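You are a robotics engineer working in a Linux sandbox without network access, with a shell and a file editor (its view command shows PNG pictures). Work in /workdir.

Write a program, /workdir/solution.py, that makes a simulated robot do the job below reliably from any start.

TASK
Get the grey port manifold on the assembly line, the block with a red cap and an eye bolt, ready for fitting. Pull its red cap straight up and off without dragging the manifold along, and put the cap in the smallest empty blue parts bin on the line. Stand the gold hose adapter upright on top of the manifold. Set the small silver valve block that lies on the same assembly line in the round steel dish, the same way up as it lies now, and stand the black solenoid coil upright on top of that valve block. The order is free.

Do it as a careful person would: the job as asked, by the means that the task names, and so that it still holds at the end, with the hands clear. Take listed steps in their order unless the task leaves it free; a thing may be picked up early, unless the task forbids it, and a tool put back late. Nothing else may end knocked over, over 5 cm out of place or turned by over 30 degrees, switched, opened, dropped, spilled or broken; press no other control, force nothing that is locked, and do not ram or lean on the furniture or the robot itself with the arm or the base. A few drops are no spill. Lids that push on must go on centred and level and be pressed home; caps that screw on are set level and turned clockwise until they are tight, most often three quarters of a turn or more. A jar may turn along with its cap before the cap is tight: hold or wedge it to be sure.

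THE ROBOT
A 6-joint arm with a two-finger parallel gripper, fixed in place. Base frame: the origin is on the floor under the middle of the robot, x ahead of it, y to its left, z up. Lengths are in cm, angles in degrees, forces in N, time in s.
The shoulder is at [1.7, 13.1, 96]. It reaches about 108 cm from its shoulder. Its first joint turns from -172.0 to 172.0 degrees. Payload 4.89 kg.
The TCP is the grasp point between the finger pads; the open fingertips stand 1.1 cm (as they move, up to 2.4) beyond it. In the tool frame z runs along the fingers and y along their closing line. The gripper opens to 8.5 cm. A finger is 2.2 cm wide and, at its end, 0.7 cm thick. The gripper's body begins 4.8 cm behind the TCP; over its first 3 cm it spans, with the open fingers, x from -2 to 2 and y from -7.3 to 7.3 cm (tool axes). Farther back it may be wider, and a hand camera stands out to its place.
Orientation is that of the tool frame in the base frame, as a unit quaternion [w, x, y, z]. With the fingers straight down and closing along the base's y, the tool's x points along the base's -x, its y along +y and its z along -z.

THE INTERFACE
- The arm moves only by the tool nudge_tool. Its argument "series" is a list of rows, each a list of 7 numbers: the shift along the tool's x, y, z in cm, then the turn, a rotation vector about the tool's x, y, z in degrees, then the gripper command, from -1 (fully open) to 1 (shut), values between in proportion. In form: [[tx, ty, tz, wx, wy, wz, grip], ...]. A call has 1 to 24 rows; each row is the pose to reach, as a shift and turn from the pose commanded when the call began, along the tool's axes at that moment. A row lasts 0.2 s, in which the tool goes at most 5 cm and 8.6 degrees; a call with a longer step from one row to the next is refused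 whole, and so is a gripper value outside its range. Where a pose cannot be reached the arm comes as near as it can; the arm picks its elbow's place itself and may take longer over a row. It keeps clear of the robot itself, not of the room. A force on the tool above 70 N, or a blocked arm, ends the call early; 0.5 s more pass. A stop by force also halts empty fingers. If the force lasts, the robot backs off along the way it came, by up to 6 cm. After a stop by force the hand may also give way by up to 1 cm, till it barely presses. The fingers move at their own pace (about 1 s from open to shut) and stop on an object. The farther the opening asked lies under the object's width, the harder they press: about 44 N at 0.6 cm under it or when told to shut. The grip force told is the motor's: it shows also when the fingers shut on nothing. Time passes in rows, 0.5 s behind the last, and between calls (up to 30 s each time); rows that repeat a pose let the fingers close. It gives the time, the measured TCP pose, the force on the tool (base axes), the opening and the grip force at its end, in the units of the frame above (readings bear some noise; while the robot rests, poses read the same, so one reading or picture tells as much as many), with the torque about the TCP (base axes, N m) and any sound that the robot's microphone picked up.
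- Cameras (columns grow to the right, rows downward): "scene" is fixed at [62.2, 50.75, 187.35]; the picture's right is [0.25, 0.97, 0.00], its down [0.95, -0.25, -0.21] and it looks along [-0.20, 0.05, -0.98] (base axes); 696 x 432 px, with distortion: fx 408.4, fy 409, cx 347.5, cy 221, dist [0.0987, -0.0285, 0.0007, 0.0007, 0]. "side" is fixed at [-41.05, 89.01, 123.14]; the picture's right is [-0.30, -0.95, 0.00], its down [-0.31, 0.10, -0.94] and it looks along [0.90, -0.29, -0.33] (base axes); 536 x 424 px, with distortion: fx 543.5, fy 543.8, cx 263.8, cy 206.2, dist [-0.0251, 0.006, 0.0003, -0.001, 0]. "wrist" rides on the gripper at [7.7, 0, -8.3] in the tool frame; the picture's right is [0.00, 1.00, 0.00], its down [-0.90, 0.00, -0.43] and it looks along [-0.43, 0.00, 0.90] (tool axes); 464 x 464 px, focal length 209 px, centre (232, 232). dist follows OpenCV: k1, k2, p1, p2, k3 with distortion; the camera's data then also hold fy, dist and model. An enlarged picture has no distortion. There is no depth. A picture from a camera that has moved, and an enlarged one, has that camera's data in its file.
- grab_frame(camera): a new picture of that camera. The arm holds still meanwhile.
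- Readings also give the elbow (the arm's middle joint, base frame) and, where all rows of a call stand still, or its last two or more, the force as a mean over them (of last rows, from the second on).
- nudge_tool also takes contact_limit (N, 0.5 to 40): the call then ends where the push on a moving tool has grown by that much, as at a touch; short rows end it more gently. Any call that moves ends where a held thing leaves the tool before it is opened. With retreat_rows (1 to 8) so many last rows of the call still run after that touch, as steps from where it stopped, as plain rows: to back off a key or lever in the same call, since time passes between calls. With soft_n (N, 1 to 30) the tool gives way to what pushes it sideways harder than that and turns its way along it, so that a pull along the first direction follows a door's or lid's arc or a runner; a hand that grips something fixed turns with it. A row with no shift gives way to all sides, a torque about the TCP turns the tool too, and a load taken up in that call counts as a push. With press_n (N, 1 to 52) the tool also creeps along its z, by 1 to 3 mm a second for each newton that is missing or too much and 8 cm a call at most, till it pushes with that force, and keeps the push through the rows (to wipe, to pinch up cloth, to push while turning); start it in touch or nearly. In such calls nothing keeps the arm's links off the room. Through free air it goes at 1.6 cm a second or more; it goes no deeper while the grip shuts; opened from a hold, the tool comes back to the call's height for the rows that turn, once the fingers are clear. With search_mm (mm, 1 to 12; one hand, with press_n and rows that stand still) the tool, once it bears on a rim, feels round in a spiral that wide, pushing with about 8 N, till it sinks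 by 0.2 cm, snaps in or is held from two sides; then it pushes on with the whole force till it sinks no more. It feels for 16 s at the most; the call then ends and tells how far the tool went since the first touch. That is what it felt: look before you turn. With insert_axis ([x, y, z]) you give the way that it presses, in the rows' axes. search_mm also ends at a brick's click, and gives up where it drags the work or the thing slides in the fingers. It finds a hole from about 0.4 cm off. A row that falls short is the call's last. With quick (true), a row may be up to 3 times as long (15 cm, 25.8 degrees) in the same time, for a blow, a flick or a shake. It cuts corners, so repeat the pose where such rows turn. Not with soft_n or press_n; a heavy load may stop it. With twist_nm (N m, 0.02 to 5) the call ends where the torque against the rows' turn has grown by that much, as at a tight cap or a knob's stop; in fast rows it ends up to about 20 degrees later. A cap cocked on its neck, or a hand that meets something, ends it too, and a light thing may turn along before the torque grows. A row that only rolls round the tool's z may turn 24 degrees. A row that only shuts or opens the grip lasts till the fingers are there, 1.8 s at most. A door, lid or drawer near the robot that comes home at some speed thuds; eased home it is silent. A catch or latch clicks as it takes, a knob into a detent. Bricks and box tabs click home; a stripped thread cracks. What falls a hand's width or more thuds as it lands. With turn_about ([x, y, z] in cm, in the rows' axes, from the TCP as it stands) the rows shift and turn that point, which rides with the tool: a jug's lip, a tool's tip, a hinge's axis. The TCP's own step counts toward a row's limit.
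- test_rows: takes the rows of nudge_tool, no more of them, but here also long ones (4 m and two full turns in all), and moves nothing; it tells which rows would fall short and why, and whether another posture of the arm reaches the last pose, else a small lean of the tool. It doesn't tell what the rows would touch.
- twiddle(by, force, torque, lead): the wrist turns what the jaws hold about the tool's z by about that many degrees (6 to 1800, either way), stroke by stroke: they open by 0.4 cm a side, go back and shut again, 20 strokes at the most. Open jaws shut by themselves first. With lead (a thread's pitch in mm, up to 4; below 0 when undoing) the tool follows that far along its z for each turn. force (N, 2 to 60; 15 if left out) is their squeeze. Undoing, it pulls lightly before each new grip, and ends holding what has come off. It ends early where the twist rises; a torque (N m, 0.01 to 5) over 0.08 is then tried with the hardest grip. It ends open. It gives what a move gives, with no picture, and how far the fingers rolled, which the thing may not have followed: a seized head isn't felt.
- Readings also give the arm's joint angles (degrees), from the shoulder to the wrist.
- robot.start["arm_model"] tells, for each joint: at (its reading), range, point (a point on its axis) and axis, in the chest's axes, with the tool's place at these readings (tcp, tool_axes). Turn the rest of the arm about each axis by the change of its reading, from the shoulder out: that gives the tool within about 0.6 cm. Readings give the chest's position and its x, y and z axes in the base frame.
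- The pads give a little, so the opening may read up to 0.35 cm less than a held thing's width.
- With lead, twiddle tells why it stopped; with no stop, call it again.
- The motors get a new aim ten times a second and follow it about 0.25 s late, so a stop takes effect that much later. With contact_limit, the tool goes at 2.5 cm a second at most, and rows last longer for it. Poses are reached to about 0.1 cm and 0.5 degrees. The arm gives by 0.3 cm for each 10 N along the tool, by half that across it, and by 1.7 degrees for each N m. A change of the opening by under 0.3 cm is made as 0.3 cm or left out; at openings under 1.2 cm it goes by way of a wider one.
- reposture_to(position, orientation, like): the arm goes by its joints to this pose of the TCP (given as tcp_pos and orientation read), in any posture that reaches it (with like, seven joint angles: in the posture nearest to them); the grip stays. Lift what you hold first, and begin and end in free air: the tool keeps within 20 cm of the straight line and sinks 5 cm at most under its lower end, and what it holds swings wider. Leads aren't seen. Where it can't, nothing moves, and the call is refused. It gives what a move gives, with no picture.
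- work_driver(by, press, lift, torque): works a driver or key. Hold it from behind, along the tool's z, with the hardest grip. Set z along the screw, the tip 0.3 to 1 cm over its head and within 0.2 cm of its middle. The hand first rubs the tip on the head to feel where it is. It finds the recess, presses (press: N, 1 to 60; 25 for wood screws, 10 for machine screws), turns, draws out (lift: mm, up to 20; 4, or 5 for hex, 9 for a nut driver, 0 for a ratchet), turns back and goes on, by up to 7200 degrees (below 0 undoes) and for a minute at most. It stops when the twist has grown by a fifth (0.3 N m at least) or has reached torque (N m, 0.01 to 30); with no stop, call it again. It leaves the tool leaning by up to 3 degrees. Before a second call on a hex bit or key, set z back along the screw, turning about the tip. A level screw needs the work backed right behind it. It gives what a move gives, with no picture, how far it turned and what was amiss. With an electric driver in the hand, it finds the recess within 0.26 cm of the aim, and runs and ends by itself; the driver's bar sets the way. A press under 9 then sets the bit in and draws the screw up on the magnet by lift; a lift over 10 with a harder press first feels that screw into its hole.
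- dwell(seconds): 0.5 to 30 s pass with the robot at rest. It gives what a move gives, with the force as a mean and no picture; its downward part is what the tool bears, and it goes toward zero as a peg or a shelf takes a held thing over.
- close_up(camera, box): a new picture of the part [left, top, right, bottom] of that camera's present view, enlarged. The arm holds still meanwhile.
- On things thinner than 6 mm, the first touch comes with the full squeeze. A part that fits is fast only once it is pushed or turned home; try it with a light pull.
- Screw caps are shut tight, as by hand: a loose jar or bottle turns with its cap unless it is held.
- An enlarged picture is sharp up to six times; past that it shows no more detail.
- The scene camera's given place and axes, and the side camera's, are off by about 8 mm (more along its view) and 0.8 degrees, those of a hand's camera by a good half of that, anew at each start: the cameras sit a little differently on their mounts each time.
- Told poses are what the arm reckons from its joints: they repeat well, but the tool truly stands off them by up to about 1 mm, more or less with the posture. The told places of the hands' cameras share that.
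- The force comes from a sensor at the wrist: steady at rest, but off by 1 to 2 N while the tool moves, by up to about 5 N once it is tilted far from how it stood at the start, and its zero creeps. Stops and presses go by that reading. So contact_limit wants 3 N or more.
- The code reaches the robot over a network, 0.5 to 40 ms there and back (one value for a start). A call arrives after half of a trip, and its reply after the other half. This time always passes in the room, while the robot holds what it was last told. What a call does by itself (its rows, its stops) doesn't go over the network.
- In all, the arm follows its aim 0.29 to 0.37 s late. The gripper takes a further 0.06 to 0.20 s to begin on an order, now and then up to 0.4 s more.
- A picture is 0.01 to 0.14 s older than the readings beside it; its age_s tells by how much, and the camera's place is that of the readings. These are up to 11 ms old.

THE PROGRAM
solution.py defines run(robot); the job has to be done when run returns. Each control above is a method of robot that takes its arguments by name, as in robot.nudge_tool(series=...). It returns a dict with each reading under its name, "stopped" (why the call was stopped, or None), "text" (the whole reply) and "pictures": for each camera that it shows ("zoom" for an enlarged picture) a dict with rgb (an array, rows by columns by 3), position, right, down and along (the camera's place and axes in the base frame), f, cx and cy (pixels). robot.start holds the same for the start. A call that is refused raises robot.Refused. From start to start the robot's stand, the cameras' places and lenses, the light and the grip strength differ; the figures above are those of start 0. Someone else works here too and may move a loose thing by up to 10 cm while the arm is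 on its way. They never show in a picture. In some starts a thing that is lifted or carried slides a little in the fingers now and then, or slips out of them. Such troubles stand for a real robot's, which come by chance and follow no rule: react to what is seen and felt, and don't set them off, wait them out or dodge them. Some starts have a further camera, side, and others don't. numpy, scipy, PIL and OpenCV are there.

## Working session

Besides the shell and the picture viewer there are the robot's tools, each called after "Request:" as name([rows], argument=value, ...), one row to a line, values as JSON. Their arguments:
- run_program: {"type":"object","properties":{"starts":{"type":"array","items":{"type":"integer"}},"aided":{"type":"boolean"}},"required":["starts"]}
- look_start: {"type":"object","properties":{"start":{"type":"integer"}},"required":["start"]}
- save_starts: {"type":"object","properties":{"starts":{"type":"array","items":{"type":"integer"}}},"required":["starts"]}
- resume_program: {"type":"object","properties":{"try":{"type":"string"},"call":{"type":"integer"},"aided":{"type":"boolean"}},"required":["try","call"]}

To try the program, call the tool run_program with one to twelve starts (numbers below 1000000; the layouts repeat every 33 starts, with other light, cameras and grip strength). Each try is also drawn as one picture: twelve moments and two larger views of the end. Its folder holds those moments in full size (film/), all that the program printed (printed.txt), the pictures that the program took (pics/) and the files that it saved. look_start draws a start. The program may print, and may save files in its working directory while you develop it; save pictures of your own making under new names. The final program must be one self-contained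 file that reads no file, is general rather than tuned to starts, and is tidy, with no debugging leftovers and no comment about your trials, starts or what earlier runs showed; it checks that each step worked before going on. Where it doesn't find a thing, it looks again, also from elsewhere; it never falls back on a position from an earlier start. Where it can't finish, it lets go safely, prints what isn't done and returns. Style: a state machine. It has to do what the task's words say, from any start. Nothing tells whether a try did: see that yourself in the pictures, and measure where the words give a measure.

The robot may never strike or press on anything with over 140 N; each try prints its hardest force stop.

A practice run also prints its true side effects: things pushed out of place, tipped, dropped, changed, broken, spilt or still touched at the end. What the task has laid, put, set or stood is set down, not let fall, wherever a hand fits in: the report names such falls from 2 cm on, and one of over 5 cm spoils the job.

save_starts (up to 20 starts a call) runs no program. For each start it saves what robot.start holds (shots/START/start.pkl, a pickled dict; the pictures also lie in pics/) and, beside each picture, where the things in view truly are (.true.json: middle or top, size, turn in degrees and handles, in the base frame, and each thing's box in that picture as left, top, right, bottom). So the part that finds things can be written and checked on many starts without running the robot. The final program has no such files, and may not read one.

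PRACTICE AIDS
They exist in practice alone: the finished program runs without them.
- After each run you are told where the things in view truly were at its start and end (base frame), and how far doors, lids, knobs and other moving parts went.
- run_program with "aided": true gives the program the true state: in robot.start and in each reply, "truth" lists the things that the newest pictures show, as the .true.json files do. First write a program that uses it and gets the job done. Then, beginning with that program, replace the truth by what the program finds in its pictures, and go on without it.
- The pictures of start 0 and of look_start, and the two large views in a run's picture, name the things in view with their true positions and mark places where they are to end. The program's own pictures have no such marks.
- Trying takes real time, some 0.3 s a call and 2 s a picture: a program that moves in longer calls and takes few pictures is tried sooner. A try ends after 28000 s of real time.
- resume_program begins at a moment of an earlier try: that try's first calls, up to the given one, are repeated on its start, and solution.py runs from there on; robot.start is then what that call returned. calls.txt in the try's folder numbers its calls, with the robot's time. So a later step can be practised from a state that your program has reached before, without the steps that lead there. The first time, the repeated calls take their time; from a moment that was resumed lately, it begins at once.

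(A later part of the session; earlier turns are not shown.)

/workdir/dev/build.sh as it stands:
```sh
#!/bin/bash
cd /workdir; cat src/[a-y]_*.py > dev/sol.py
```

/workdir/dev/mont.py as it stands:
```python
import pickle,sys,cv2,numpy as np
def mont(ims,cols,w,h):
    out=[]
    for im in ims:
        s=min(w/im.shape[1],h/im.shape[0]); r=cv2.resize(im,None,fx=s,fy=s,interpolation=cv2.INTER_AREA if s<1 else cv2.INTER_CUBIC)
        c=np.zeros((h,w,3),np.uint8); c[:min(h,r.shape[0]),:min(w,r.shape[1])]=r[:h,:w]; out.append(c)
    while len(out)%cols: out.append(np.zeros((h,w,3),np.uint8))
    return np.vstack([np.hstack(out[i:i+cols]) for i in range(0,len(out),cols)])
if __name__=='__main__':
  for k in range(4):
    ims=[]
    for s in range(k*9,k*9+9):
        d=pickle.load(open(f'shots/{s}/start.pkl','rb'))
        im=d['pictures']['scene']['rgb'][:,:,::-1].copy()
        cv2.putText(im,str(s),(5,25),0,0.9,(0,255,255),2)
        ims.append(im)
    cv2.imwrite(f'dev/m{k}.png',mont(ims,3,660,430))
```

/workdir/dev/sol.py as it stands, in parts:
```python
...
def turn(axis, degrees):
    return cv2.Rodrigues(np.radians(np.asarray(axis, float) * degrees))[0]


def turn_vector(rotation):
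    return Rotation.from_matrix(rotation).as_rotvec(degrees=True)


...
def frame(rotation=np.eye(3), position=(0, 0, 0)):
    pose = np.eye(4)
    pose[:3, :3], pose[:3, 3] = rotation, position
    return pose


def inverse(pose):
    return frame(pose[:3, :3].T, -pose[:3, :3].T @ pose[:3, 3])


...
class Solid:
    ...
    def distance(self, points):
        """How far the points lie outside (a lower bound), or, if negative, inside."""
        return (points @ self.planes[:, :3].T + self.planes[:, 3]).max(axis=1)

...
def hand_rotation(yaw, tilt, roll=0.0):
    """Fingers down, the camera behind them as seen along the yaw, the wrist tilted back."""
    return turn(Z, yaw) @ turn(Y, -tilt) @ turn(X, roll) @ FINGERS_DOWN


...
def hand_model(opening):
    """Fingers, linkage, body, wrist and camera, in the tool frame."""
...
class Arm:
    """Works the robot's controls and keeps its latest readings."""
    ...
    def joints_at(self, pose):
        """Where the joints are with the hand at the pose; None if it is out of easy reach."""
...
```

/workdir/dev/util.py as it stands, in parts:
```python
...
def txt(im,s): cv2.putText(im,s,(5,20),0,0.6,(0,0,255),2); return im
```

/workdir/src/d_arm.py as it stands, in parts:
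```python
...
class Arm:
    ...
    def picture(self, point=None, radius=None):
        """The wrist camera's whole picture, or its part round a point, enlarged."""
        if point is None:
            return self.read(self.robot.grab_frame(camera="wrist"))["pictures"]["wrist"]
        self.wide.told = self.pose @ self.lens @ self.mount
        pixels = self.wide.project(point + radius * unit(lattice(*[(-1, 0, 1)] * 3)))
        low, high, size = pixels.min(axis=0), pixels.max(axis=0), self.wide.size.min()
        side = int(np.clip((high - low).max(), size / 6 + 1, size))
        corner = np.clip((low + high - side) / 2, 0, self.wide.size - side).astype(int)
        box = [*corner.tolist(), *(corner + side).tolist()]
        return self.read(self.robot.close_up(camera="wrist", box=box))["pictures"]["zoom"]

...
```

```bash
    mouth = apply(pose_of(best.x), lattice(np.arange(1.5 - length / 2, length / 2 - 1.5, 0.25),
                                           np.arange(1.5 - width / 2, width / 2 - 1.5, 0.25), [height]))
    for view in views:
        blue = view.sample(view.colour, view.project(mouth[view.sees(mouth)])[None])[0, :, 2]
        empty &= (blue < 0.3).mean() < 0.02
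    return Thing(bin_model(length, width, height), pose_of(best.x)), empty
E
cat > src/f_plan.py <<'E'


# ---------------------------------------------------------------------------------- planning

@dataclass(eq=False)
class Job:
    """To set one thing down in or on another, its carrier."""
    words: str
    thing: Thing
    carrier: Thing
    spots: np.ndarray       # where to, in the carrier's frame; the first is the best
    leeway: float           # how far from there it may end
    upright: bool = True
    yaw_step: int = 15
    set_down: bool = False
    tries: int = 0

    def in_place(self):
        local = inverse(self.carrier.pose) @ self.thing.pose
        corners = apply(local, self.thing.model.corners)
        return (norm((apply(local, self.thing.model.middle) - self.spots[0])[:2]) < self.leeway
                and abs(corners[:, 2].min() - self.spots[0, 2]) < 0.7
                and (angle(local[:3, 2], Z) < 6 or not self.upright))

    def goals(self):
        """Poses for the thing on its carrier, each with its cost."""
        up = Z if self.upright else self.thing.pose[2, :3]
        return [(0.3 * norm(spot - self.spots[0]),
                 self.carrier.pose @ shifted(self.thing.model.rested(up, yaw), spot))
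                for spot in self.spots for yaw in range(0, 360, self.yaw_step)]


@dataclass
class Grasp:
    hold: np.ndarray    # the thing's pose in the tool frame
    width: float

    def tool(self, pose):
        return pose @ inverse(self.hold)


def backed(tool, distance):
    return shifted(tool, -distance * tool[:3, 2])


class Planner:
    """Chooses viewpoints, grasps and routes that keep the arm and its load clear."""

    LOOKS = [(0, 10), (55, 10), (-55, 10), (0, 35), (55, 40), (-55, 40), (100, 10), (-100, 10),
             (0, -10), (25, 25), (-25, 25)]

    def __init__(self, arm, line):
        self.arm, self.line = arm, line

    def reachable(self, *poses):
        return all(self.line.admits(self.arm.joints_at(pose)) for pose in poses)

    def hand_cost(self, tool, opening, but=None):
        return self.line.cost(apply(tool, hand_model(round(opening, 1)).skin), but)

    def viewpoints(self, point, distance):
        """Hand poses from which the camera sees the point from that far, clear of the fingers."""
        for yaw, tilt in self.LOOKS:
            tool = self.arm.aimed(point, distance, self.line.facing + yaw, tilt)
            if self.hand_cost(tool, FULL_OPENING) < 0.5 and self.reachable(tool):
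                yield tool

    def awkwardness(self, tool):
        yaw, tilt, roll = hand_angles(tool)
        yaw = wrapped(yaw - self.line.facing)
        if abs(yaw) > 140 or abs(tilt) > 72 or abs(roll) > 40:
            return TOUCH
        return (yaw / 80) ** 2 + ((tilt - 5) / 30) ** 2 + (roll / 10) ** 2

    def access_cost(self, tool, width, spare, thing):
        """The cost of coming in to the pose, and of closing and opening the fingers there."""
        return sum(self.hand_cost(backed(tool, back), min(width + extra, FULL_OPENING), thing)
                   for back, extra in ((0, 0), (0, spare), (3, spare), (8, spare)))

    def grasps(self, thing):
        """The ways to take the thing where it is, each with its cost, the cheapest first."""
        lowest, options = apply(thing.pose, thing.model.corners)[:, 2].min(), []
        for pinch, sign, tilt in itertools.product(thing.model.pinches, (1, -1), range(-70, 55, 5)):
            axis, point = sign * thing.pose[:3, :3] @ pinch.axis, apply(thing.pose, pinch.point)
            rotation = hand_rotation(heading(axis) - 90, tilt)
            rotation = swing(rotation[:, 1], axis) @ rotation
            tool = backed(frame(rotation, point), fingertip(pinch.width) - 1)
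            tips = apply(tool, lattice((-FINGER_WIDTH / 2, FINGER_WIDTH / 2),
                                       (-pinch.width / 2, pinch.width / 2), [fingertip(pinch.width)]))
            tool[2, 3] += max(0, lowest + 0.4 - tips[:, 2].min())
            cost = self.awkwardness(tool) + norm(pinch.point[:2])
            if cost < TOUCH:
                cost += self.access_cost(tool, pinch.width, TAKING_SPARE, thing)
                options.append((cost, Grasp(inverse(tool) @ thing.pose, pinch.width)))
        return sorted(options, key=lambda option: option[0])

    def best_goal(self, thing, grasp, goals, bound=TOUCH):
        """The cheapest goal for the thing, thus held, and its cost, if that is under the bound."""
        yaw, best = hand_angles(grasp.tool(thing.pose))[0], None
        options = [(cost + self.awkwardness(grasp.tool(goal))
                    + abs(wrapped(hand_angles(grasp.tool(goal))[0] - yaw)) / 120, goal)
                   for cost, goal in goals]
        for cost, goal in sorted(options, key=lambda option: option[0]):
            if cost >= bound:
                break
            tool = grasp.tool(goal)
            cost += self.access_cost(tool, grasp.width, LEAVING_SPARE, thing)
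            if cost < bound and self.reachable(tool, shifted(tool, 8 * Z)):
                bound, best = cost, goal
        return best, bound

    def transfer(self, thing, goals):
        """The best grasp that serves both to take the thing and to set it down at some goal."""
        best, bound = None, TOUCH
        for cost, grasp in self.grasps(thing):
            tool = grasp.tool(thing.pose)
            if cost < bound:
                goal, extra = self.best_goal(thing, grasp, goals, bound - cost)
                if goal is not None and self.reachable(tool, backed(tool, STAND_OFF)):
                    best, bound = grasp, cost + extra
        return best

    def route(self, goal, load=None):
        """Waypoints to the goal: out from the machinery if need be, up, across and down."""
        start, skin = self.arm.pose, hand_model(round(self.arm.opening, 1)).skin
        if load:
            skin = np.vstack([skin, apply(inverse(start) @ load.pose, load.model.skin)])
        options = []
        for out, rise in itertools.product((0, 4, 7, 10), (0, 1.5, 3, 4.5, 7, 10, 15)):
            height = max(start[2, 3], goal[2, 3]) + rise
            aside = shifted(start, -out * self.line.across)
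            way = [aside, *(shifted(p, (height - p[2, 3]) * Z) for p in (aside, goal)), goal]
            options.append((0.5 * (out + rise), way))
        best, bound = None, TOUCH
        for cost, way in sorted(options, key=lambda option: option[0]):
            for pose in stepping([start, *way], 2.0):
                cost += self.line.cost(apply(pose, skin), load, margin=2.0) if cost < bound else 0
            if cost < bound and self.reachable(*way):
                best, bound = way, cost
        if best is None:
            raise Trouble("there is no clear way for the hand")
        return best
E
cat > src/g_mission.py <<'E'


# ---------------------------------------------------------------------------------- the job

class State(Enum):
    FIND_MANIFOLD = auto()
    MAP_LINE = auto()
    CALIBRATE = auto()
    SURVEY = auto()
    CHOOSE_BIN = auto()
    NEXT_JOB = auto()
    LOCATE = auto()
    APPROACH = auto()
    GRIP = auto()
    LIFT = auto()
    CARRY = auto()
    SET_DOWN = auto()
    RELEASE = auto()
    RECOVER = auto()
    FINISH = auto()
    DONE = auto()


class Mission:
    """The state machine. Each state is a method that checks its work and returns the next state."""

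    def __init__(self, robot):
        self.arm, self.refused = Arm(robot), robot.Refused
        self.line = self.planner = self.manifold = self.bin = None
        self.found, self.blue_spots = {}, []
        self.jobs, self.agenda, self.job = [], [], None
        self.grasp = self.goal = self.load = None
        self.trail, self.setbacks = [], Counter()

    def run(self):
        state = State.FIND_MANIFOLD
        while state is not State.DONE:
            try:
                state = getattr(self, state.name.lower())()
            except (Trouble, self.refused) as trouble:
                print(f"{self.job.words if self.job else 'Looking round'}, {state.name}: {trouble}")
                state = self.after_setback(state)
        self.report()

    def after_setback(self, state):
        self.setbacks[state] += 1
        if state is State.FINISH:
            return State.DONE
        if state is State.RECOVER and self.setbacks[state] > 4:
            return State.FINISH
        if self.job:
            return State.RECOVER
        return state if self.setbacks[state] < 3 else State.FINISH

    def report(self):
        undone = [job.words for job in self.jobs if not job.in_place()]
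        print("Not done: " + "; ".join(undone) if undone else "All done." if self.jobs else "Not done")

    # ------------------------------------------------------------------ looking and moving

    def look(self, point=None, radius=None, at=None):
        """A view in which the hand, and the known things but the one looked at, are screens."""
        picture = self.arm.picture(point, radius)
        screens = [(self.arm.pose, hand_model(round(self.arm.opening, 1)).solids)]
        if self.load:
            self.load.pose = self.arm.pose @ self.grasp.hold
        if self.line:
            screens += [(t.pose, t.model.body) for t in self.line.things if t is not at]
        return View(picture, self.arm.mount, screens)

    def look_at(self, thing):
        return self.look(thing.centre, thing.model.radius + 1.5, thing)

    def travel(self, goal):
        if self.load:
            self.load.pose = self.arm.pose @ self.grasp.hold
        else:
            self.arm.open_to(FULL_OPENING)
        way = self.planner.route(goal, self.load)
        self.trail += way
        self.arm.move(*way)

    def recognise(self, thing, least_share=0.4):
        """Whether the thing shows from here where it should be; if so, its pose is refined."""
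        result = fit([self.look_at(thing)], thing.model, thing.pose)
        if result.score < GOOD_FIT or result.share < least_share:
            return False
        thing.pose = result.pose
        return True

    def seek(self, thing):
        """Searches ever wider round where the thing was, each time from another viewpoint."""
        model, views, guesses = thing.model, [], []
        viewpoints = self.planner.viewpoints(thing.centre, 32)
        for viewpoint, reach in zip(viewpoints, (14, 14, 14, 22, 30, 45)):
            self.travel(viewpoint)
            views = views[-1:] + [self.look(thing.centre, reach + 3, thing)]
            places = self.line.places(thing.centre, reach, thing)
            guesses = guesses[-6:] + search(views[-1], model, model.stances(bool(model.pinches)), places)
            if len(views) == 2 and guesses:
                play = FREE if model.pinches else RESTING
                best = max((fit(views, model, guess, play) for guess in guesses),
                           key=lambda f: f.score * (f.share > 0.35) + 0.04 * f.pose[2, 2])
                if best.score > GOOD_FIT and best.share > 0.35:
                    thing.pose = best.pose
                    return
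        raise Trouble(f"the {model.name} is not to be found")

    def find_again(self, thing):
        for viewpoint in itertools.islice(self.planner.viewpoints(thing.centre, 27), 2):
            self.travel(viewpoint)
            if self.recognise(thing):
                return
        self.seek(thing)

    # ------------------------------------------------------------------ getting to know the line

    def find_manifold(self):
        """Looks round from on high for a red spot with a manifold under it."""
        arm, again = self.arm, self.setbacks[State.FIND_MANIFOLD]
        height, bearing = max(arm.pose[2, 3], arm.chest[2, 3] + 22), heading(arm.pose[:3, 3])
        arm.move(shifted(arm.pose, (height - arm.pose[2, 3]) * Z))
        arm.open_to(FULL_OPENING)
        stances = [frame(s[:3, :3], -s[:3, :3] @ (PORT + CAP.middle)) for s in MANIFOLD.stances()]
        for bearing in [bearing] + sorted(range(-120, 121, 40), key=lambda b: abs(b - bearing)):
            arm.move(*[frame(hand_rotation(b, 15 + 10 * again), turn(Z, b) @ (48, 0, height))
                       for b in np.linspace(heading(arm.pose[:3, 3]), bearing, 6)[1:]])
            view = self.look()
            for blob in view.blobs("red", 25)[:6]:
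                ray, distance = view.ray(blob.mean(axis=0)), 2.9 * view.focal / np.sqrt(len(blob))
                if distance > 15 and ray[2] < -0.4:
                    close = self.look(view.eye + distance * ray, 15)
                    places = view.eye + np.outer(distance * np.arange(0.7, 1.5, 0.01), ray)
                    fits = [fit([close], MANIFOLD, guess, UPRIGHT)
                            for guess in search(close, MANIFOLD, stances, places)]
                    best = max(fits, key=lambda f: f.score, default=None)
                    if best and best.score > GOOD_FIT and best.share > 0.6:
                        self.manifold = Thing(MANIFOLD, best.pose)
                        return State.MAP_LINE
        raise Trouble("no manifold with a red cap is in sight")

    def map_line(self):
        """Finds how the belt runs and how far back it is free, still from on high."""
        centre, height, views = self.manifold.centre, self.arm.pose[2, 3], []
        stand_off = 14 + 5 * self.setbacks[State.MAP_LINE]
        for swerve in (25, 0, -25):
            yaw = heading(centre) + swerve
            place = centre - stand_off / np.cos(np.radians(2 * swerve)) * turn(Z, yaw + swerve)[:, 0]
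            self.arm.move(frame(hand_rotation(yaw - swerve, 10), (*place[:2], height)))
            views.append(self.look())
        self.line = Line(views, self.manifold)
        self.planner = Planner(self.arm, self.line)
        return State.CALIBRATE

    def calibrate(self):
        """Finds how the camera truly sits on the hand, from several views of the manifold."""
        manifold, views = self.manifold, []
        if self.setbacks[State.CALIBRATE]:
            self.seek(manifold)
        for viewpoint in itertools.islice(self.planner.viewpoints(manifold.centre, 26), 5):
            self.travel(viewpoint)
            views.append(self.look_at(manifold))
        result = fit(views, MANIFOLD, manifold.pose, UPRIGHT, reach=1.6, calibrate=True)
        if len(views) < 3 or min(rate([v], MANIFOLD, result.pose).score for v in views) < GOOD_FIT:
            raise Trouble("the views of the manifold do not agree")
        self.arm.mount, manifold.pose = views[0].mount, result.pose
        self.line.pose[2, 3] = result.pose[2, 3]
        return State.SURVEY

    def survey(self):
        """Goes along the line, as far as the arm reaches, to find the other things and the bins."""
        line, again = self.line, self.setbacks[State.SURVEY]
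        for along in np.arange(-140, 140, 28) + 14 * again:
            point = apply(line.pose, (line.depth / 2, along, 0))
            viewpoint = self.arm.aimed(point, 42, line.facing + (0, 25, -25)[again], 10 + 8 * again)
            if not self.planner.reachable(viewpoint):
                continue
            self.travel(viewpoint)
            view = self.look()
            for model in (ADAPTER, COIL, BLOCK, DISH):
                if model not in self.found:
                    self.spot(view, model, line.places(point, 26))
            for blob in view.blobs("blue", 300):
                ray = view.ray(blob.mean(axis=0))
                spot = view.eye + ray * (point[2] + 4 - view.eye[2]) / min(ray[2], -0.1)
                if 0 < apply(inverse(line.pose), spot)[0] < line.depth + 20:
                    self.blue_spots.append(spot)
        missing = [m.name for m in (ADAPTER, COIL, BLOCK, DISH) if m not in self.found]
        if missing:
            raise Trouble("not found: " + ", ".join(missing))
        return State.CHOOSE_BIN

    def spot(self, view, model, places):
        """Notes a thing of this model if the view suggests one and a close look bears it out."""
        fits = [fit([view], model, guess) for guess in search(view, model, model.stances(), places, 4)]
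        for rough in sorted(fits, key=lambda f: -f.score)[:2]:
            thing = Thing(model, rough.pose)
            if rough.score > 0.45 and self.recognise(thing, least_share=0.7):
                self.found[model] = thing
                self.line.things.append(thing)
                return

    def choose_bin(self):
        """Measures each blue bin, looks into it, and takes the smallest empty one."""
        bins, empties = [], []
        for spot in self.blue_spots:
            if all(norm(spot - other.centre) > other.model.radius for other in bins):
                views = []
                for viewpoint in itertools.islice(self.planner.viewpoints(spot, 36), 3):
                    self.travel(viewpoint)
                    views.append(self.look(spot, 20))
                candidate, empty = measure_bin(views, spot, self.line.pose[2, 3]) if views else (None, False)
                bins += [candidate] * bool(candidate)
                empties += [candidate] * int(empty)
        if not empties:
            raise Trouble("there is no empty blue bin within reach")
        self.line.things += bins
        self.bin = min(empties, key=lambda thing: thing.model.radius)
        cap = Thing(CAP, self.manifold.pose @ frame(position=PORT))
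        self.line.things.append(cap)
        adapter, coil, block, dish = (self.found[m] for m in (ADAPTER, COIL, BLOCK, DISH))
        near = lattice((0, -1.2, 1.2), (0, -1.2, 1.2), [0])
        self.jobs = [
            Job("Cap into the bin", cap, self.bin, near + self.bin.model.deck * Z,
                0.7 * self.bin.model.radius, upright=False),
            Job("Adapter onto the manifold", adapter, self.manifold, np.array([(2.4, 0, 5.6)]), 2.0),
            Job("Valve block into the dish", block, dish, np.array([DISH.deck * Z]), 2.0),
            Job("Coil onto the valve block", coil, block, np.array([BLOCK.deck * Z]), 1.3, yaw_step=90)]
        self.agenda = self.jobs + self.jobs[::-1]
        return State.NEXT_JOB

    # ------------------------------------------------------------------ moving one thing

    def next_job(self):
        if not self.agenda:
            self.job = None
            return State.FINISH
        self.job = self.agenda.pop(0)
        return State.LOCATE

    def locate(self):
        """Looks at the carrier and the thing; if it is not in place, plans how to take it."""
        job = self.job
        if job.tries >= 8:
            return State.NEXT_JOB
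        self.find_again(job.carrier)
        if not (job.set_down and self.recognise(job.thing)):
            self.find_again(job.thing)
        if job.set_down and job.in_place():
            return State.NEXT_JOB
        job.set_down = False
        job.tries += 1
        self.grasp = self.planner.transfer(job.thing, job.goals())
        if self.grasp is None:
            raise Trouble("there is no way to take it")
        return State.APPROACH

    def approach(self):
        """Comes in by stages, and looks at each whether the thing is still there."""
        arm, thing, grasp = self.arm, self.job.thing, self.grasp
        self.travel(backed(grasp.tool(thing.pose), STAND_OFF))
        arm.open_to(min(grasp.width + TAKING_SPARE, FULL_OPENING))
        depth = fingertip(arm.opening) - apply(grasp.hold, thing.model.corners)[:, 2].min()
        for distance in (depth + 0.7, 0):
            if not self.recognise(thing, least_share=0.25):
                raise Trouble("it is no longer where it was")
            arm.move(backed(grasp.tool(thing.pose), distance), pace=0.5, contact_limit=5)
        if not self.recognise(thing, least_share=0.2):
            raise Trouble("it is not between the fingers")
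        return State.GRIP

    def grip(self):
        arm, thing, grasp = self.arm, self.job.thing, self.grasp
        arm.open_to(0)
        if abs(arm.opening - grasp.width) > 0.8:
            raise Trouble("the fingers did not close on it")
        arm.held_width, self.load, self.trail = arm.opening, thing, [arm.pose]
        return State.LIFT

    def lift(self):
        """Lifts slowly and straight up, which also pulls the cap off."""
        arm = self.arm
        before = arm.force[2]
        self.trail.append(shifted(arm.pose, (2.5 if self.load.model is CAP else 1.5) * Z))
        arm.move(self.trail[-1], pace=0.25)
        if self.load.model is CAP and before - arm.force[2] > 8:
            raise Trouble("the cap does not come off")
        return State.CARRY

    def carry(self):
        """Brings the thing over its goal, and checks from there that the carrier has stayed."""
        job, grasp = self.job, self.grasp
        for _ in range(3):
            job.thing.pose = self.arm.pose @ grasp.hold
            self.goal, _ = self.planner.best_goal(job.thing, grasp, job.goals())
            if self.goal is None:
                break
            way = self.planner.route(shifted(grasp.tool(self.goal), 2 * Z), job.thing)[:-1]
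            self.trail += way
            self.arm.move(*way, pace=2.0)
            if rate([self.look_at(job.carrier)], job.carrier.model, job.carrier.pose).score > 0.4:
                return State.SET_DOWN
            self.seek(job.carrier)
        raise Trouble("it cannot be brought to its place")

    def set_down(self):
        """Sees how the thing sits in the fingers now, and lowers it until it touches."""
        arm, thing, grasp = self.arm, self.job.thing, self.grasp
        view = self.look_at(thing)
        seen = fit([view], thing.model, thing.pose, (1, 0.1, 1, 0, 10, 0), arm.pose[:3, :3])
        if seen.score > max(GOOD_FIT, rate([view], thing.model, thing.pose).score + 0.1):
            grasp.hold = inverse(arm.pose) @ seen.pose
        tool = grasp.tool(self.goal)
        arm.move(shifted(tool, (arm.pose[2, 3] - tool[2, 3]) * Z), pace=1.0)
        for _ in range(2):
            touched = arm.feel(shifted(tool, -1.5 * Z), pace=0.5, contact_limit=4.5)
            if touched and arm.pose[2, 3] < tool[2, 3] + 1.2:
                return State.RELEASE
        raise Trouble("it did not touch down where it should")

    def release(self):
        arm = self.arm
        self.load.pose, self.load = self.goal, None
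        arm.open_to(min(self.grasp.width + LEAVING_SPARE, FULL_OPENING))
        self.job.set_down = True
        arm.move(backed(arm.pose, STAND_OFF), pace=1.0)
        return State.LOCATE

    def recover(self):
        """Puts back what is held, or notes where it fell, and backs off for a fresh look."""
        arm = self.arm
        self.job.tries += 1
        if self.load and arm.holding:
            arm.move(*self.trail[:0:-1], pace=2.0)
            arm.feel(shifted(self.trail[0], -Z), pace=0.5, contact_limit=4.5)
        if self.load:
            self.load.pose, self.load = arm.pose @ self.grasp.hold, None
        if self.grasp and arm.asked == 0:
            arm.open_to(min(self.grasp.width + LEAVING_SPARE, FULL_OPENING))
        if arm.pose[2, 3] < self.line.pose[2, 3] + 16:
            arm.feel(backed(arm.pose, STAND_OFF), contact_limit=15)
        return State.LOCATE

    def finish(self):
        """Takes the hand up and away from the work."""
        if self.line:
            point = apply(self.line.pose, (0, apply(inverse(self.line.pose), self.arm.pose[:3, 3])[1], 32))
            self.travel(frame(hand_rotation(self.line.facing, 10), point))
        return State.DONE


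def run(robot):
    Mission(robot).run()
E
python3 - <<'E'
p='/workdir/src/d_arm.py'; s=open(p).read()
s=s.replace('''    def picture(self, point''','''    def aimed(self, point, distance, yaw, tilt):
        """The hand's pose with the point that far from the camera, a little above the fingers."""
        rotation = hand_rotation(yaw, tilt)
        return frame(rotation, point - rotation @ apply(self.lens, distance * unit(Z - 0.15 * Y)))

    def picture(self, point''')
open(p,'w').write(s)
p='/workdir/src/f_plan.py'; s=open(p).read()
s=s.replace('''planning

@dataclass(eq=False)''','''planning

STAND_OFF = 10.0                        # from how far the hand comes in, and how far it backs off
TAKING_SPARE, LEAVING_SPARE = 2.8, 1.8  # how much wider than a thing the fingers are opened


@dataclass(eq=False)''')
open(p,'w').write(s)
p='/workdir/src/c_vision.py'; s=open(p).read()
s=s.replace("DIRECTIONS = 8\n","DIRECTIONS = 8      # of edges, told apart in a search\nGOOD_FIT = 0.62     # the score from which a thing counts as seen\n")
open(p,'w').write(s)
E
cat > dev/wrap.py <<'E'


# ======== development recorder (not part of the final program)
import pickle, time, traceback
np.set_printoptions(precision=2, suppress=True, linewidth=200)
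LOG = []; EV = []; TRUTH = {}; CUR = {}
TN = {'manifold':'port manifold','red cap':'port cap','hose adapter':'hose adapter','solenoid coil':'new solenoid coil','valve block':'valve block','steel dish':'steel parts dish','parts bin':'parts bin'}
def ev(*a): EV.append(' '.join(str(x) for x in a))
class Rec:
    def __init__(s, robot):
        s.r = robot; s.start = robot.start; s.Refused = robot.Refused; s.n = 0; s.t = 0; s.note(robot.start); LOG.append(('start', {}, robot.start, ''))
    def note(s, d):
        for t in d.get('truth') or []:
            if 'size' in t: TRUTH[t['name']] = t
    def __getattr__(s, name):
        def f(**kw):
            if 'HOOK' in globals(): kw = HOOK(s, name, kw) or kw
            d = getattr(s.r, name)(**kw); s.n += 1; s.note(d); s.t = d.get('time_s', s.t)
            if name == 'nudge_tool': d = dict(d, pictures={})
            LOG.append((name, kw, d, CUR.get('state')))
            if d.get('stopped'): ev(f'  [{s.n}] stop: {d["stopped"][:70]} tcp {d["tcp_pos"]} F {d["contact_force"]}')
            return d
        return f
def err(model, pose):
    t = TRUTH.get(TN[model.name])
    if not t: return ''
    c = apply(pose, model.middle + (np.array([0, -0.6, 0]) if model is COIL else 0)) if model is not MANIFOLD else apply(pose, (0, 0, 2.8))
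    return f"err {c - t['centre']} dyaw {wrapped(heading(pose[:3,0]) - t['yaw']):.1f}"
_fit = fit
def fit(views, model, pose, *a, **k):
    r = _fit(views, model, pose, *a, **k)
    ev(f"    fit[{len(LOG)-1}] {model.name} v{len(views)} s {r.score:.2f} sh {r.share:.2f} at {r.pose[:3,3]} yaw {heading(r.pose[:3,0]):.0f} tilt {angle(r.pose[:3,2],Z):.0f} {err(model, r.pose)}")
    return r
def run(robot):
    rec = Rec(robot); m = Mission(rec); CUR['m'] = m
    def wrap(name):
        f = getattr(m, name)
        def g():
            CUR['state'] = name; ev(f'[{rec.n}] t={rec.t} cpu={time.process_time()-t0:.0f} {name} {m.job.words if m.job else ""} tcp {m.arm.pose[:3,3]} ang {hand_angles(m.arm.pose).round(0)} w {m.arm.opening} F {m.arm.force}')
            try: return f()
            except Exception as e:
                ev('  !!', repr(e)); raise
            finally:
                if name == 'map_line' and m.line: ev('  line', m.line.pose[:3,3], 'facing', round(m.line.facing,1), 'depth', m.line.depth)
                if name == 'calibrate': ev('  mount', m.arm.mount[:3,3], turn_vector(m.arm.mount[:3,:3]))
                if name == 'choose_bin' and m.bin: ev('  bin', np.ptp(m.bin.model.corners,axis=0), m.bin.pose[:3,3], heading(m.bin.pose[:3,0]), 'spots', np.array(m.blue_spots).round(0).tolist())
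        setattr(m, name, g)
    for s in State:
        if hasattr(m, s.name.lower()): wrap(s.name.lower())
    t0 = time.process_time()
    try: m.run()
    except Exception:
        ev(traceback.format_exc()); print(traceback.format_exc()[-600:])
    finally:
        ev(f'end t={rec.t} calls {rec.n} pics {sum(bool(l[2].get("pictures")) for l in LOG)} cpu {time.process_time()-t0:.0f}')
        open('events.txt', 'w').write('\n'.join(EV) + '\n'); pickle.dump(LOG, open('log.pkl', 'wb'))
E
cat > dev/mk.sh <<'E'
#!/bin/bash
# mk.sh [extra hook file]: development build with recorder
cd /workdir; dev/build.sh; cat dev/sol.py dev/wrap.py $1 > solution.py; python3 -c "import solution"; wc -l dev/sol.py
E
chmod +x dev/mk.sh; dev/mk.sh; df -h /workdir | tail -1; du -sh runs
```

```text
1304 dev/sol.py
/dev/vda        252G  1.9G   80G   3% /
361M	runs
```

Request:
run_program(starts=[2], aided=true)

```text
start 2: the program ran to its end; ended at 3 s after 3 calls; force stops 0; side effects: none; picture: runs/010_start2/film.png
truly, at the start (base frame, cm): port manifold middle [62.0, 20.0, 80.8], turned 0.0 degrees; port cap middle [65.0, 20.0, 84.7], turned 0.0 degrees; parts bin middle [76.5, 40.5, 81.0], turned 0.0 degrees; hose adapter middle [56.0, 5.0, 79.9], turned 0.0 degrees; valve block middle [79.3, -21.4, 80.5], turned 20.0 degrees; steel parts dish middle [56.0, -23.0, 80.1], turned 0.0 degrees; new solenoid coil middle [58.0, -6.6, 80.6], turned 0.0 degrees; lifting eye bolt middle [58.7, 20.0, 85.6], turned 0.0 degrees; assembly line stop button middle [36.5, 6.0, 76.5], slid to 0.0 (shut 0.0, open 1.0); ball bearing middle [77.3, -3.4, 78.9], turned 0.0 degrees; ring spanner middle [71.8, -17.5, 78.5], turned 70.0 degrees
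truly, at the end (base frame, cm): port manifold middle [62.0, 20.0, 80.8], turned 0.0 degrees; port cap middle [65.0, 20.0, 84.7], turned 0.0 degrees; parts bin middle [76.5, 40.5, 81.0], turned 0.0 degrees; hose adapter middle [56.0, 5.0, 79.9], turned 0.0 degrees; valve block middle [79.3, -21.4, 80.5], turned 20.0 degrees; steel parts dish middle [56.0, -23.0, 80.1], turned 0.0 degrees; new solenoid coil middle [58.0, -6.6, 80.6], turned 0.0 degrees; lifting eye bolt middle [58.7, 20.0, 85.6], turned 0.0 degrees; assembly line stop button middle [36.5, 6.0, 76.5], slid to 0.0 (shut 0.0, open 1.0)
truly, parts that move: assembly line stop button slides from 0 (shut) to 10 (open) mm: 0 at the start, 0 to 0 on the way, 0 at the end
: return f()
                ~^^
  File "solution.py", line 1079, in find_manifold
    view = self.look()
  File "solution.py", line 1014, in look
    picture = self.arm.picture(point, radius)
  File "solution.py", line 658, in picture
    return self.read(self.robot.grab_frame(camera="wrist"))["pictures"]["wrist"]
           ~~~~~~~~~^^^^^^^^^^^^^^^^^^^^^^^^^^^^^^^^^^^^^^^
  File "solution.py", line 605, in read
    self.pose = frame(Rotation.from_quat(np.roll(reply["orientation"], -1)).as_matrix(),
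                                                 ~~~~~^^^^^^^^^^^^^^^
KeyError: 'orientation'
```

```bash
cd /workdir && python3 -c "
import pickle
L=pickle.load(open('runs/010_start2/log.pkl','rb'))
for l in L: print(l[0],list(l[2].keys()))
print(L[1][2]['text']); print(L[-1][2]['text'])
"; ls runs/010_start2 runs/010_start2/pics; sed -i 's/self.read(self.robot.grab_frame(camera="wrist"))/self.robot.grab_frame(camera="wrist")/; s/self.read(self.robot.close_up(camera="wrist", box=box))/self.robot.close_up(camera="wrist", box=box)/' src/d_arm.py; dev/mk.sh
```

```text
start ['stopped', 'text', 'time_s', 'tcp_pos', 'orientation', 'contact_force', 'wrist_torque', 'grip_width', 'grasp_force', 'joint angles', 'elbow', 'chest position', 'chest axes', 'truth', 'pictures', 'arm_model']
nudge_tool ['stopped', 'text', 'time_s', 'tcp_pos', 'orientation', 'contact_force', 'wrist_torque', 'grip_width', 'grasp_force', 'joint angles', 'elbow', "joints allow a turn about the tool's z of", 'chest position', 'chest axes', 'truth', 'pictures']
nudge_tool ['stopped', 'text', 'time_s', 'tcp_pos', 'orientation', 'contact_force', 'wrist_torque', 'grip_width', 'grasp_force', 'joint angles', 'elbow', "joints allow a turn about the tool's z of", 'chest position', 'chest axes', 'truth', 'pictures']
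grab_frame ['stopped', 'text', 'taken', 'truth', 'pictures']
time_s: 1.3
tcp_pos: [52.5, 0.1, 118.04]
orientation: [0.001, 0.001, 1.0, 0.0]
contact_force: [-0.7, -0.2, 0.7]
wrist_torque: [0.01, -0.09, -0.03]
grip_width: 8.51
grasp_force: 0.1
joint angles: [-16.6, -6.1, 0.0, 90.3, 84.3, 90.0, -16.5]
elbow: [1.9, 2.01, 138.29]
joints allow a turn about the tool's z of: [190.0, -150.0]
chest position: [-0.01, -0.01, 96.02]
chest axes: [[1.0, 0.0, 0.0], [0.0, 1.0, 0.0], [0.0, 0.0, 1.0]]
taken
runs/010_start2:
calls.txt
events.txt
film
film.png
log.pkl
pics
printed.txt
solution.py

runs/010_start2/pics:
000_scene.json
000_scene.png
000_side.json
000_side.png
000_wrist.json
000_wrist.png
003_wrist.json
003_wrist.png
1304 dev/sol.py
```

Request:
run_program(starts=[2], aided=true)

```text
start 2: the program ran to its end; ended at 29 s after 30 calls; force stops 0; side effects: none; picture: runs/011_start2/film.png
truly, at the start (base frame, cm): port manifold middle [62.0, 20.0, 80.8], turned 0.0 degrees; port cap middle [65.0, 20.0, 84.7], turned 0.0 degrees; parts bin middle [76.5, 40.5, 81.0], turned 0.0 degrees; hose adapter middle [56.0, 5.0, 79.9], turned 0.0 degrees; valve block middle [79.3, -21.4, 80.5], turned 20.0 degrees; steel parts dish middle [56.0, -23.0, 80.1], turned 0.0 degrees; new solenoid coil middle [58.0, -6.6, 80.6], turned 0.0 degrees; lifting eye bolt middle [58.7, 20.0, 85.6], turned 0.0 degrees; assembly line stop button middle [36.5, 6.0, 76.5], slid to 0.0 (shut 0.0, open 1.0); ball bearing middle [77.3, -3.4, 78.9], turned 0.0 degrees; ring spanner middle [71.8, -17.5, 78.5], turned 70.0 degrees
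truly, at the end (base frame, cm): port manifold middle [62.0, 20.0, 80.8], turned 0.0 degrees; port cap middle [65.0, 20.0, 84.7], turned 0.0 degrees; parts bin middle [76.5, 40.5, 81.0], turned 0.0 degrees; hose adapter middle [56.0, 5.0, 79.9], turned 0.0 degrees; valve block middle [79.3, -21.4, 80.5], turned 20.0 degrees; steel parts dish middle [56.0, -23.0, 80.1], turned 0.0 degrees; new solenoid coil middle [58.0, -6.6, 80.6], turned 0.0 degrees
truly, parts that move: assembly line stop button slides from 0 (shut) to 10 (open) mm: 0 at the start, 0 to 0 on the way, 0 at the end
Looking round, FIND_MANIFOLD: the arm did not reach its pose
Looking round, FIND_MANIFOLD: the arm did not reach its pose
Looking round, FIND_MANIFOLD: the arm did not reach its pose
Not done
```

```bash
cd /workdir && cat runs/011_start2/events.txt | head -30; python3 -c "
import pickle
L=pickle.load(open('runs/011_start2/log.pkl','rb'))
for l in L[1:12]: print(l[0],len(l[1].get('series',[])),l[1].get('series',[0])[-1],l[2].get('tcp_pos'),l[2].get('orientation'),l[2]['stopped'])
"
```

```text
[0] t=0 cpu=0 find_manifold  tcp [ 52.55   0.08 111.82] ang [-0.  0.  0.] w 8.51 F [0. 0. 0.]
    fit[4] manifold v1 s 0.32 sh 0.79 at [37.72  0.26 85.33] yaw 88 tilt 0 err [-24.28 -19.74   7.33] dyaw 88.5
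    fit[4] manifold v1 s 0.42 sh 1.00 at [38.95  5.78 62.55] yaw -179 tilt 0 err [-23.05 -14.22 -15.45] dyaw -179.4
    fit[4] manifold v1 s 0.31 sh 0.93 at [39.71  4.84 81.33] yaw -163 tilt 0 err [-22.29 -15.16   3.33] dyaw -163.2
    fit[4] manifold v1 s 0.43 sh 1.00 at [40.08  2.81 82.97] yaw 177 tilt 0 err [-21.92 -17.19   4.97] dyaw 176.8
    fit[4] manifold v1 s 0.29 sh 0.93 at [39.95  4.62 84.03] yaw -168 tilt 0 err [-22.05 -15.38   6.03] dyaw -167.7
    fit[4] manifold v1 s 0.27 sh 1.00 at [39.83  3.53 72.53] yaw 148 tilt 0 err [-22.17 -16.47  -5.47] dyaw 148.2
    fit[14] manifold v1 s 0.50 sh 0.98 at [22.74 60.51 88.13] yaw -92 tilt 0 err [-39.26  40.51  10.13] dyaw -91.8
    fit[14] manifold v1 s 0.54 sh 1.00 at [23.84 53.12 89.52] yaw 102 tilt 0 err [-38.16  33.12  11.52] dyaw 102.0
    fit[14] manifold v1 s 0.55 sh 1.00 at [23.81 53.28 89.27] yaw 102 tilt 0 err [-38.19  33.28  11.27] dyaw 102.2
    fit[14] manifold v1 s 0.51 sh 0.96 at [22.44 61.36 87.13] yaw -87 tilt 0 err [-39.56  41.36   9.13] dyaw -87.3
    fit[14] manifold v1 s 0.48 sh 0.82 at [19.96 59.1  85.25] yaw 30 tilt 0 err [-42.04  39.1    7.25] dyaw 29.8
    fit[14] manifold v1 s 0.49 sh 1.00 at [22.94 56.76 86.64] yaw 106 tilt 0 err [-39.06  36.76   8.64] dyaw 105.9
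  !! Trouble('the arm did not reach its pose')
[24] t=23.6 cpu=1 find_manifold  tcp [ 25.43  40.33 118.  ] ang [58. 15.  0.] w 8.51 F [ 0.4 -0.2 -0.5]
  !! Trouble('the arm did not reach its pose')
[27] t=26.1 cpu=1 find_manifold  tcp [ 25.43  40.33 118.  ] ang [58. 15.  0.] w 8.51 F [ 0.4 -0.3 -0.5]
  !! Trouble('the arm did not reach its pose')
[30] t=28.7 cpu=1 finish  tcp [ 25.43  40.33 118.  ] ang [58. 15.  0.] w 8.51 F [ 0.1 -0.1 -0.5]
end t=28.7 calls 30 pics 15 cpu 1
nudge_tool 3 [-0.0124, 0.0, -6.2, 0.0, -0.0, 0.0, -1.0] [52.5, 0.1, 118.03] [0.001, 0.001, 1.0, 0.0] None
nudge_tool 3 [4.5001, -0.0212, 0.001, -0.0288, -14.8854, -0.2181, -1.0] [48.07, 0.08, 117.97] [0.129, 0.001, 0.992, 0.001] None
grab_frame 0 0 None None None
close_up 0 0 None None None
close_up 0 0 None None None
nudge_tool 1 [0.0549, -0.0161, -0.0663, 0.079, -0.1815, -0.2022, -1.0] [47.96, 0.07, 118.06] [0.133, -0.003, 0.991, -0.001] None
grab_frame 0 0 None None None
close_up 0 0 None None None
close_up 0 0 None None None
nudge_tool 15 [10.613, 30.8469, -2.9483, -10.5121, 0.2206, -38.2568, -1.0] [36.81, 30.84, 118.07] [0.121, -0.339, 0.932, 0.043] None
grab_frame 0 0 None None None
```

```bash
cd /workdir && cat > dev/show.py <<'E'
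# show.py run idx... : montage of logged pictures
from util import *
L=pickle.load(open(f'runs/{sys.argv[1]}/log.pkl','rb'))
ims=[]
for i in map(int,sys.argv[2:]):
    P=L[i][2]['pictures']; p=P.get('zoom') or P['wrist']
    ims.append(txt(p['rgb'][:,:,::-1].copy(),str(i)))
cv2.imwrite('dev/a.png',mont(ims,min(4,len(ims)),400,400))
E
python3 dev/show.py 011_start2 3 4 5 11; python3 -c "
import pickle
L=pickle.load(open('runs/011_start2/log.pkl','rb'))
for i,l in enumerate(L[12:25]): print(i+12,l[0],len(l[1].get('series',[])),l[2].get('tcp_pos'),l[2].get('joint angles'),l[2]['stopped'])
print(L[22][2]['text'])
"
```

```text
12 close_up 0 None None None
13 close_up 0 None None None
14 close_up 0 None None None
15 close_up 0 None None None
16 close_up 0 None None None
17 close_up 0 None None None
18 nudge_tool 24 [38.18, -28.64, 117.71] [-63.9, -19.7, 0.0, 105.5, 98.6, 83.1, -26.2] None
19 nudge_tool 1 [36.79, -30.82, 118.05] [-67.1, -19.3, 0.0, 105.0, 99.2, 83.0, -26.5] None
20 grab_frame 0 None None None
21 nudge_tool 24 [34.9, 31.63, 117.81] [27.2, -20.2, 0.0, 106.1, 100.4, 86.5, -14.3] None
22 nudge_tool 11 [25.4, 40.35, 118.0] [44.9, -17.2, 0.0, 103.8, 100.9, 86.5, -12.7] None
23 nudge_tool 7 [25.43, 40.33, 118.0] [44.8, -17.2, 0.0, 103.8, 100.9, 86.4, -12.8] None
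24 nudge_tool 7 [25.43, 40.33, 118.0] [44.8, -17.2, 0.0, 103.8, 100.9, 86.4, -12.8] None
time_s: 21.9
tcp_pos: [25.4, 40.35, 118.0]
orientation: [0.111, -0.482, 0.867, 0.064]
contact_force: [0.4, 0.0, -0.4]
wrist_torque: [0.02, 0.03, -0.01]
grip_width: 8.51
grasp_force: 0.3
joint angles: [44.9, -17.2, 0.0, 103.8, 100.9, 86.5, -12.7]
elbow: [-3.39, -8.4, 136.61]
out of reach, approached as far as the arm can: row 5 (row 5: the arm would meet the robot's body; short by 1.3 cm and 2.0 degrees)
joints allow a turn about the tool's z of: [180.0, -160.0]
chest position: [-0.01, -0.01, 96.02]
chest axes: [[1.0, 0.0001, 0.0], [-0.0001, 1.0, 0.0], [0.0, 0.0, 1.0]]
```

View /workdir/dev/a.png

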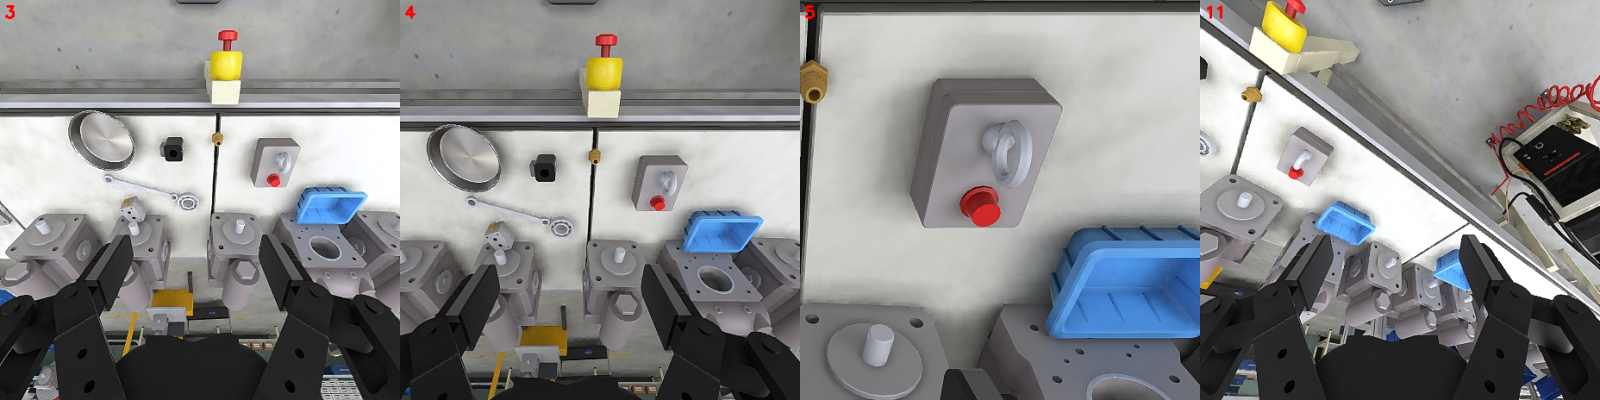

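```bash
cd /workdir && python3 - <<'E'
import sys; sys.path.insert(0,'dev')
from util import *
print('eye vs camera box', S.hand_model(8.5).solids[-1].distance(np.array([[7.7,0,-8.3]])))
E
cat dev/sol.py > solution.py; cat >> solution.py <<'E'
def run(robot):
    arm=Arm(robot); out=[]
    for b in (-100,-60,-30,0,30,60,100):
      for r,z,t in ((40,118,15),(48,118,15),(55,118,15),(48,118,0),(42,105,10),(36,100,10),(44,98,35),(38,92,35),(42,84,45)):
        way=[frame(hand_rotation(x,0),turn(Z,x)@(62,0,110)) for x in np.linspace(0,b,4)]+[frame(hand_rotation(b,t),turn(Z,b)@(r,0,z))]
        rows=[[*s[:3,3],*turn_vector(s[:3,:3]),-1] for s in (inverse(arm.pose)@p for p in way)]
        d=robot.test_rows(series=np.round(rows,3).tolist())
        j=arm.joints_at(way[-1])
        out.append(f"{b} {r} {z} {t} elbow {None if j is None else (turn(Z,-b)@j[3]).round(0)} {d['text'][:150]!r}")
    out.append(str({k:v for k,v in d.items()}))
    open('events.txt','w').write('\n'.join(out)+'\n')
E
```

```text
eye vs camera box [0.03]
```

Request:
run_program(starts=[2], aided=true)

```text
start 2: the program ran to its end; ended at 3 s after 63 calls; force stops 0; side effects: none; picture: runs/012_start2/film.png
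truly, at the start (base frame, cm): port manifold middle [62.0, 20.0, 80.8], turned 0.0 degrees; port cap middle [65.0, 20.0, 84.7], turned 0.0 degrees; parts bin middle [76.5, 40.5, 81.0], turned 0.0 degrees; hose adapter middle [56.0, 5.0, 79.9], turned 0.0 degrees; valve block middle [79.3, -21.4, 80.5], turned 20.0 degrees; steel parts dish middle [56.0, -23.0, 80.1], turned 0.0 degrees; new solenoid coil middle [58.0, -6.6, 80.6], turned 0.0 degrees; lifting eye bolt middle [58.7, 20.0, 85.6], turned 0.0 degrees; assembly line stop button middle [36.5, 6.0, 76.5], slid to 0.0 (shut 0.0, open 1.0); ball bearing middle [77.3, -3.4, 78.9], turned 0.0 degrees; ring spanner middle [71.8, -17.5, 78.5], turned 70.0 degrees
truly, at the end (base frame, cm): port manifold middle [62.0, 20.0, 80.8], turned 0.0 degrees; port cap middle [65.0, 20.0, 84.7], turned 0.0 degrees; parts bin middle [76.5, 40.5, 81.0], turned 0.0 degrees; hose adapter middle [56.0, 5.0, 79.9], turned 0.0 degrees; valve block middle [79.3, -21.4, 80.5], turned 20.0 degrees; steel parts dish middle [56.0, -23.0, 80.1], turned 0.0 degrees; new solenoid coil middle [58.0, -6.6, 80.6], turned 0.0 degrees; lifting eye bolt middle [58.7, 20.0, 85.6], turned 0.0 degrees; assembly line stop button middle [36.5, 6.0, 76.5], slid to 0.0 (shut 0.0, open 1.0); ball bearing middle [77.3, -3.4, 78.9], turned 0.0 degrees; ring spanner middle [71.8, -17.5, 78.5], turned 70.0 degrees
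truly, parts that move: assembly line stop button slides from 0 (shut) to 10 (open) mm: 0 at the start, 0 to 0 on the way, 0 at the end
```

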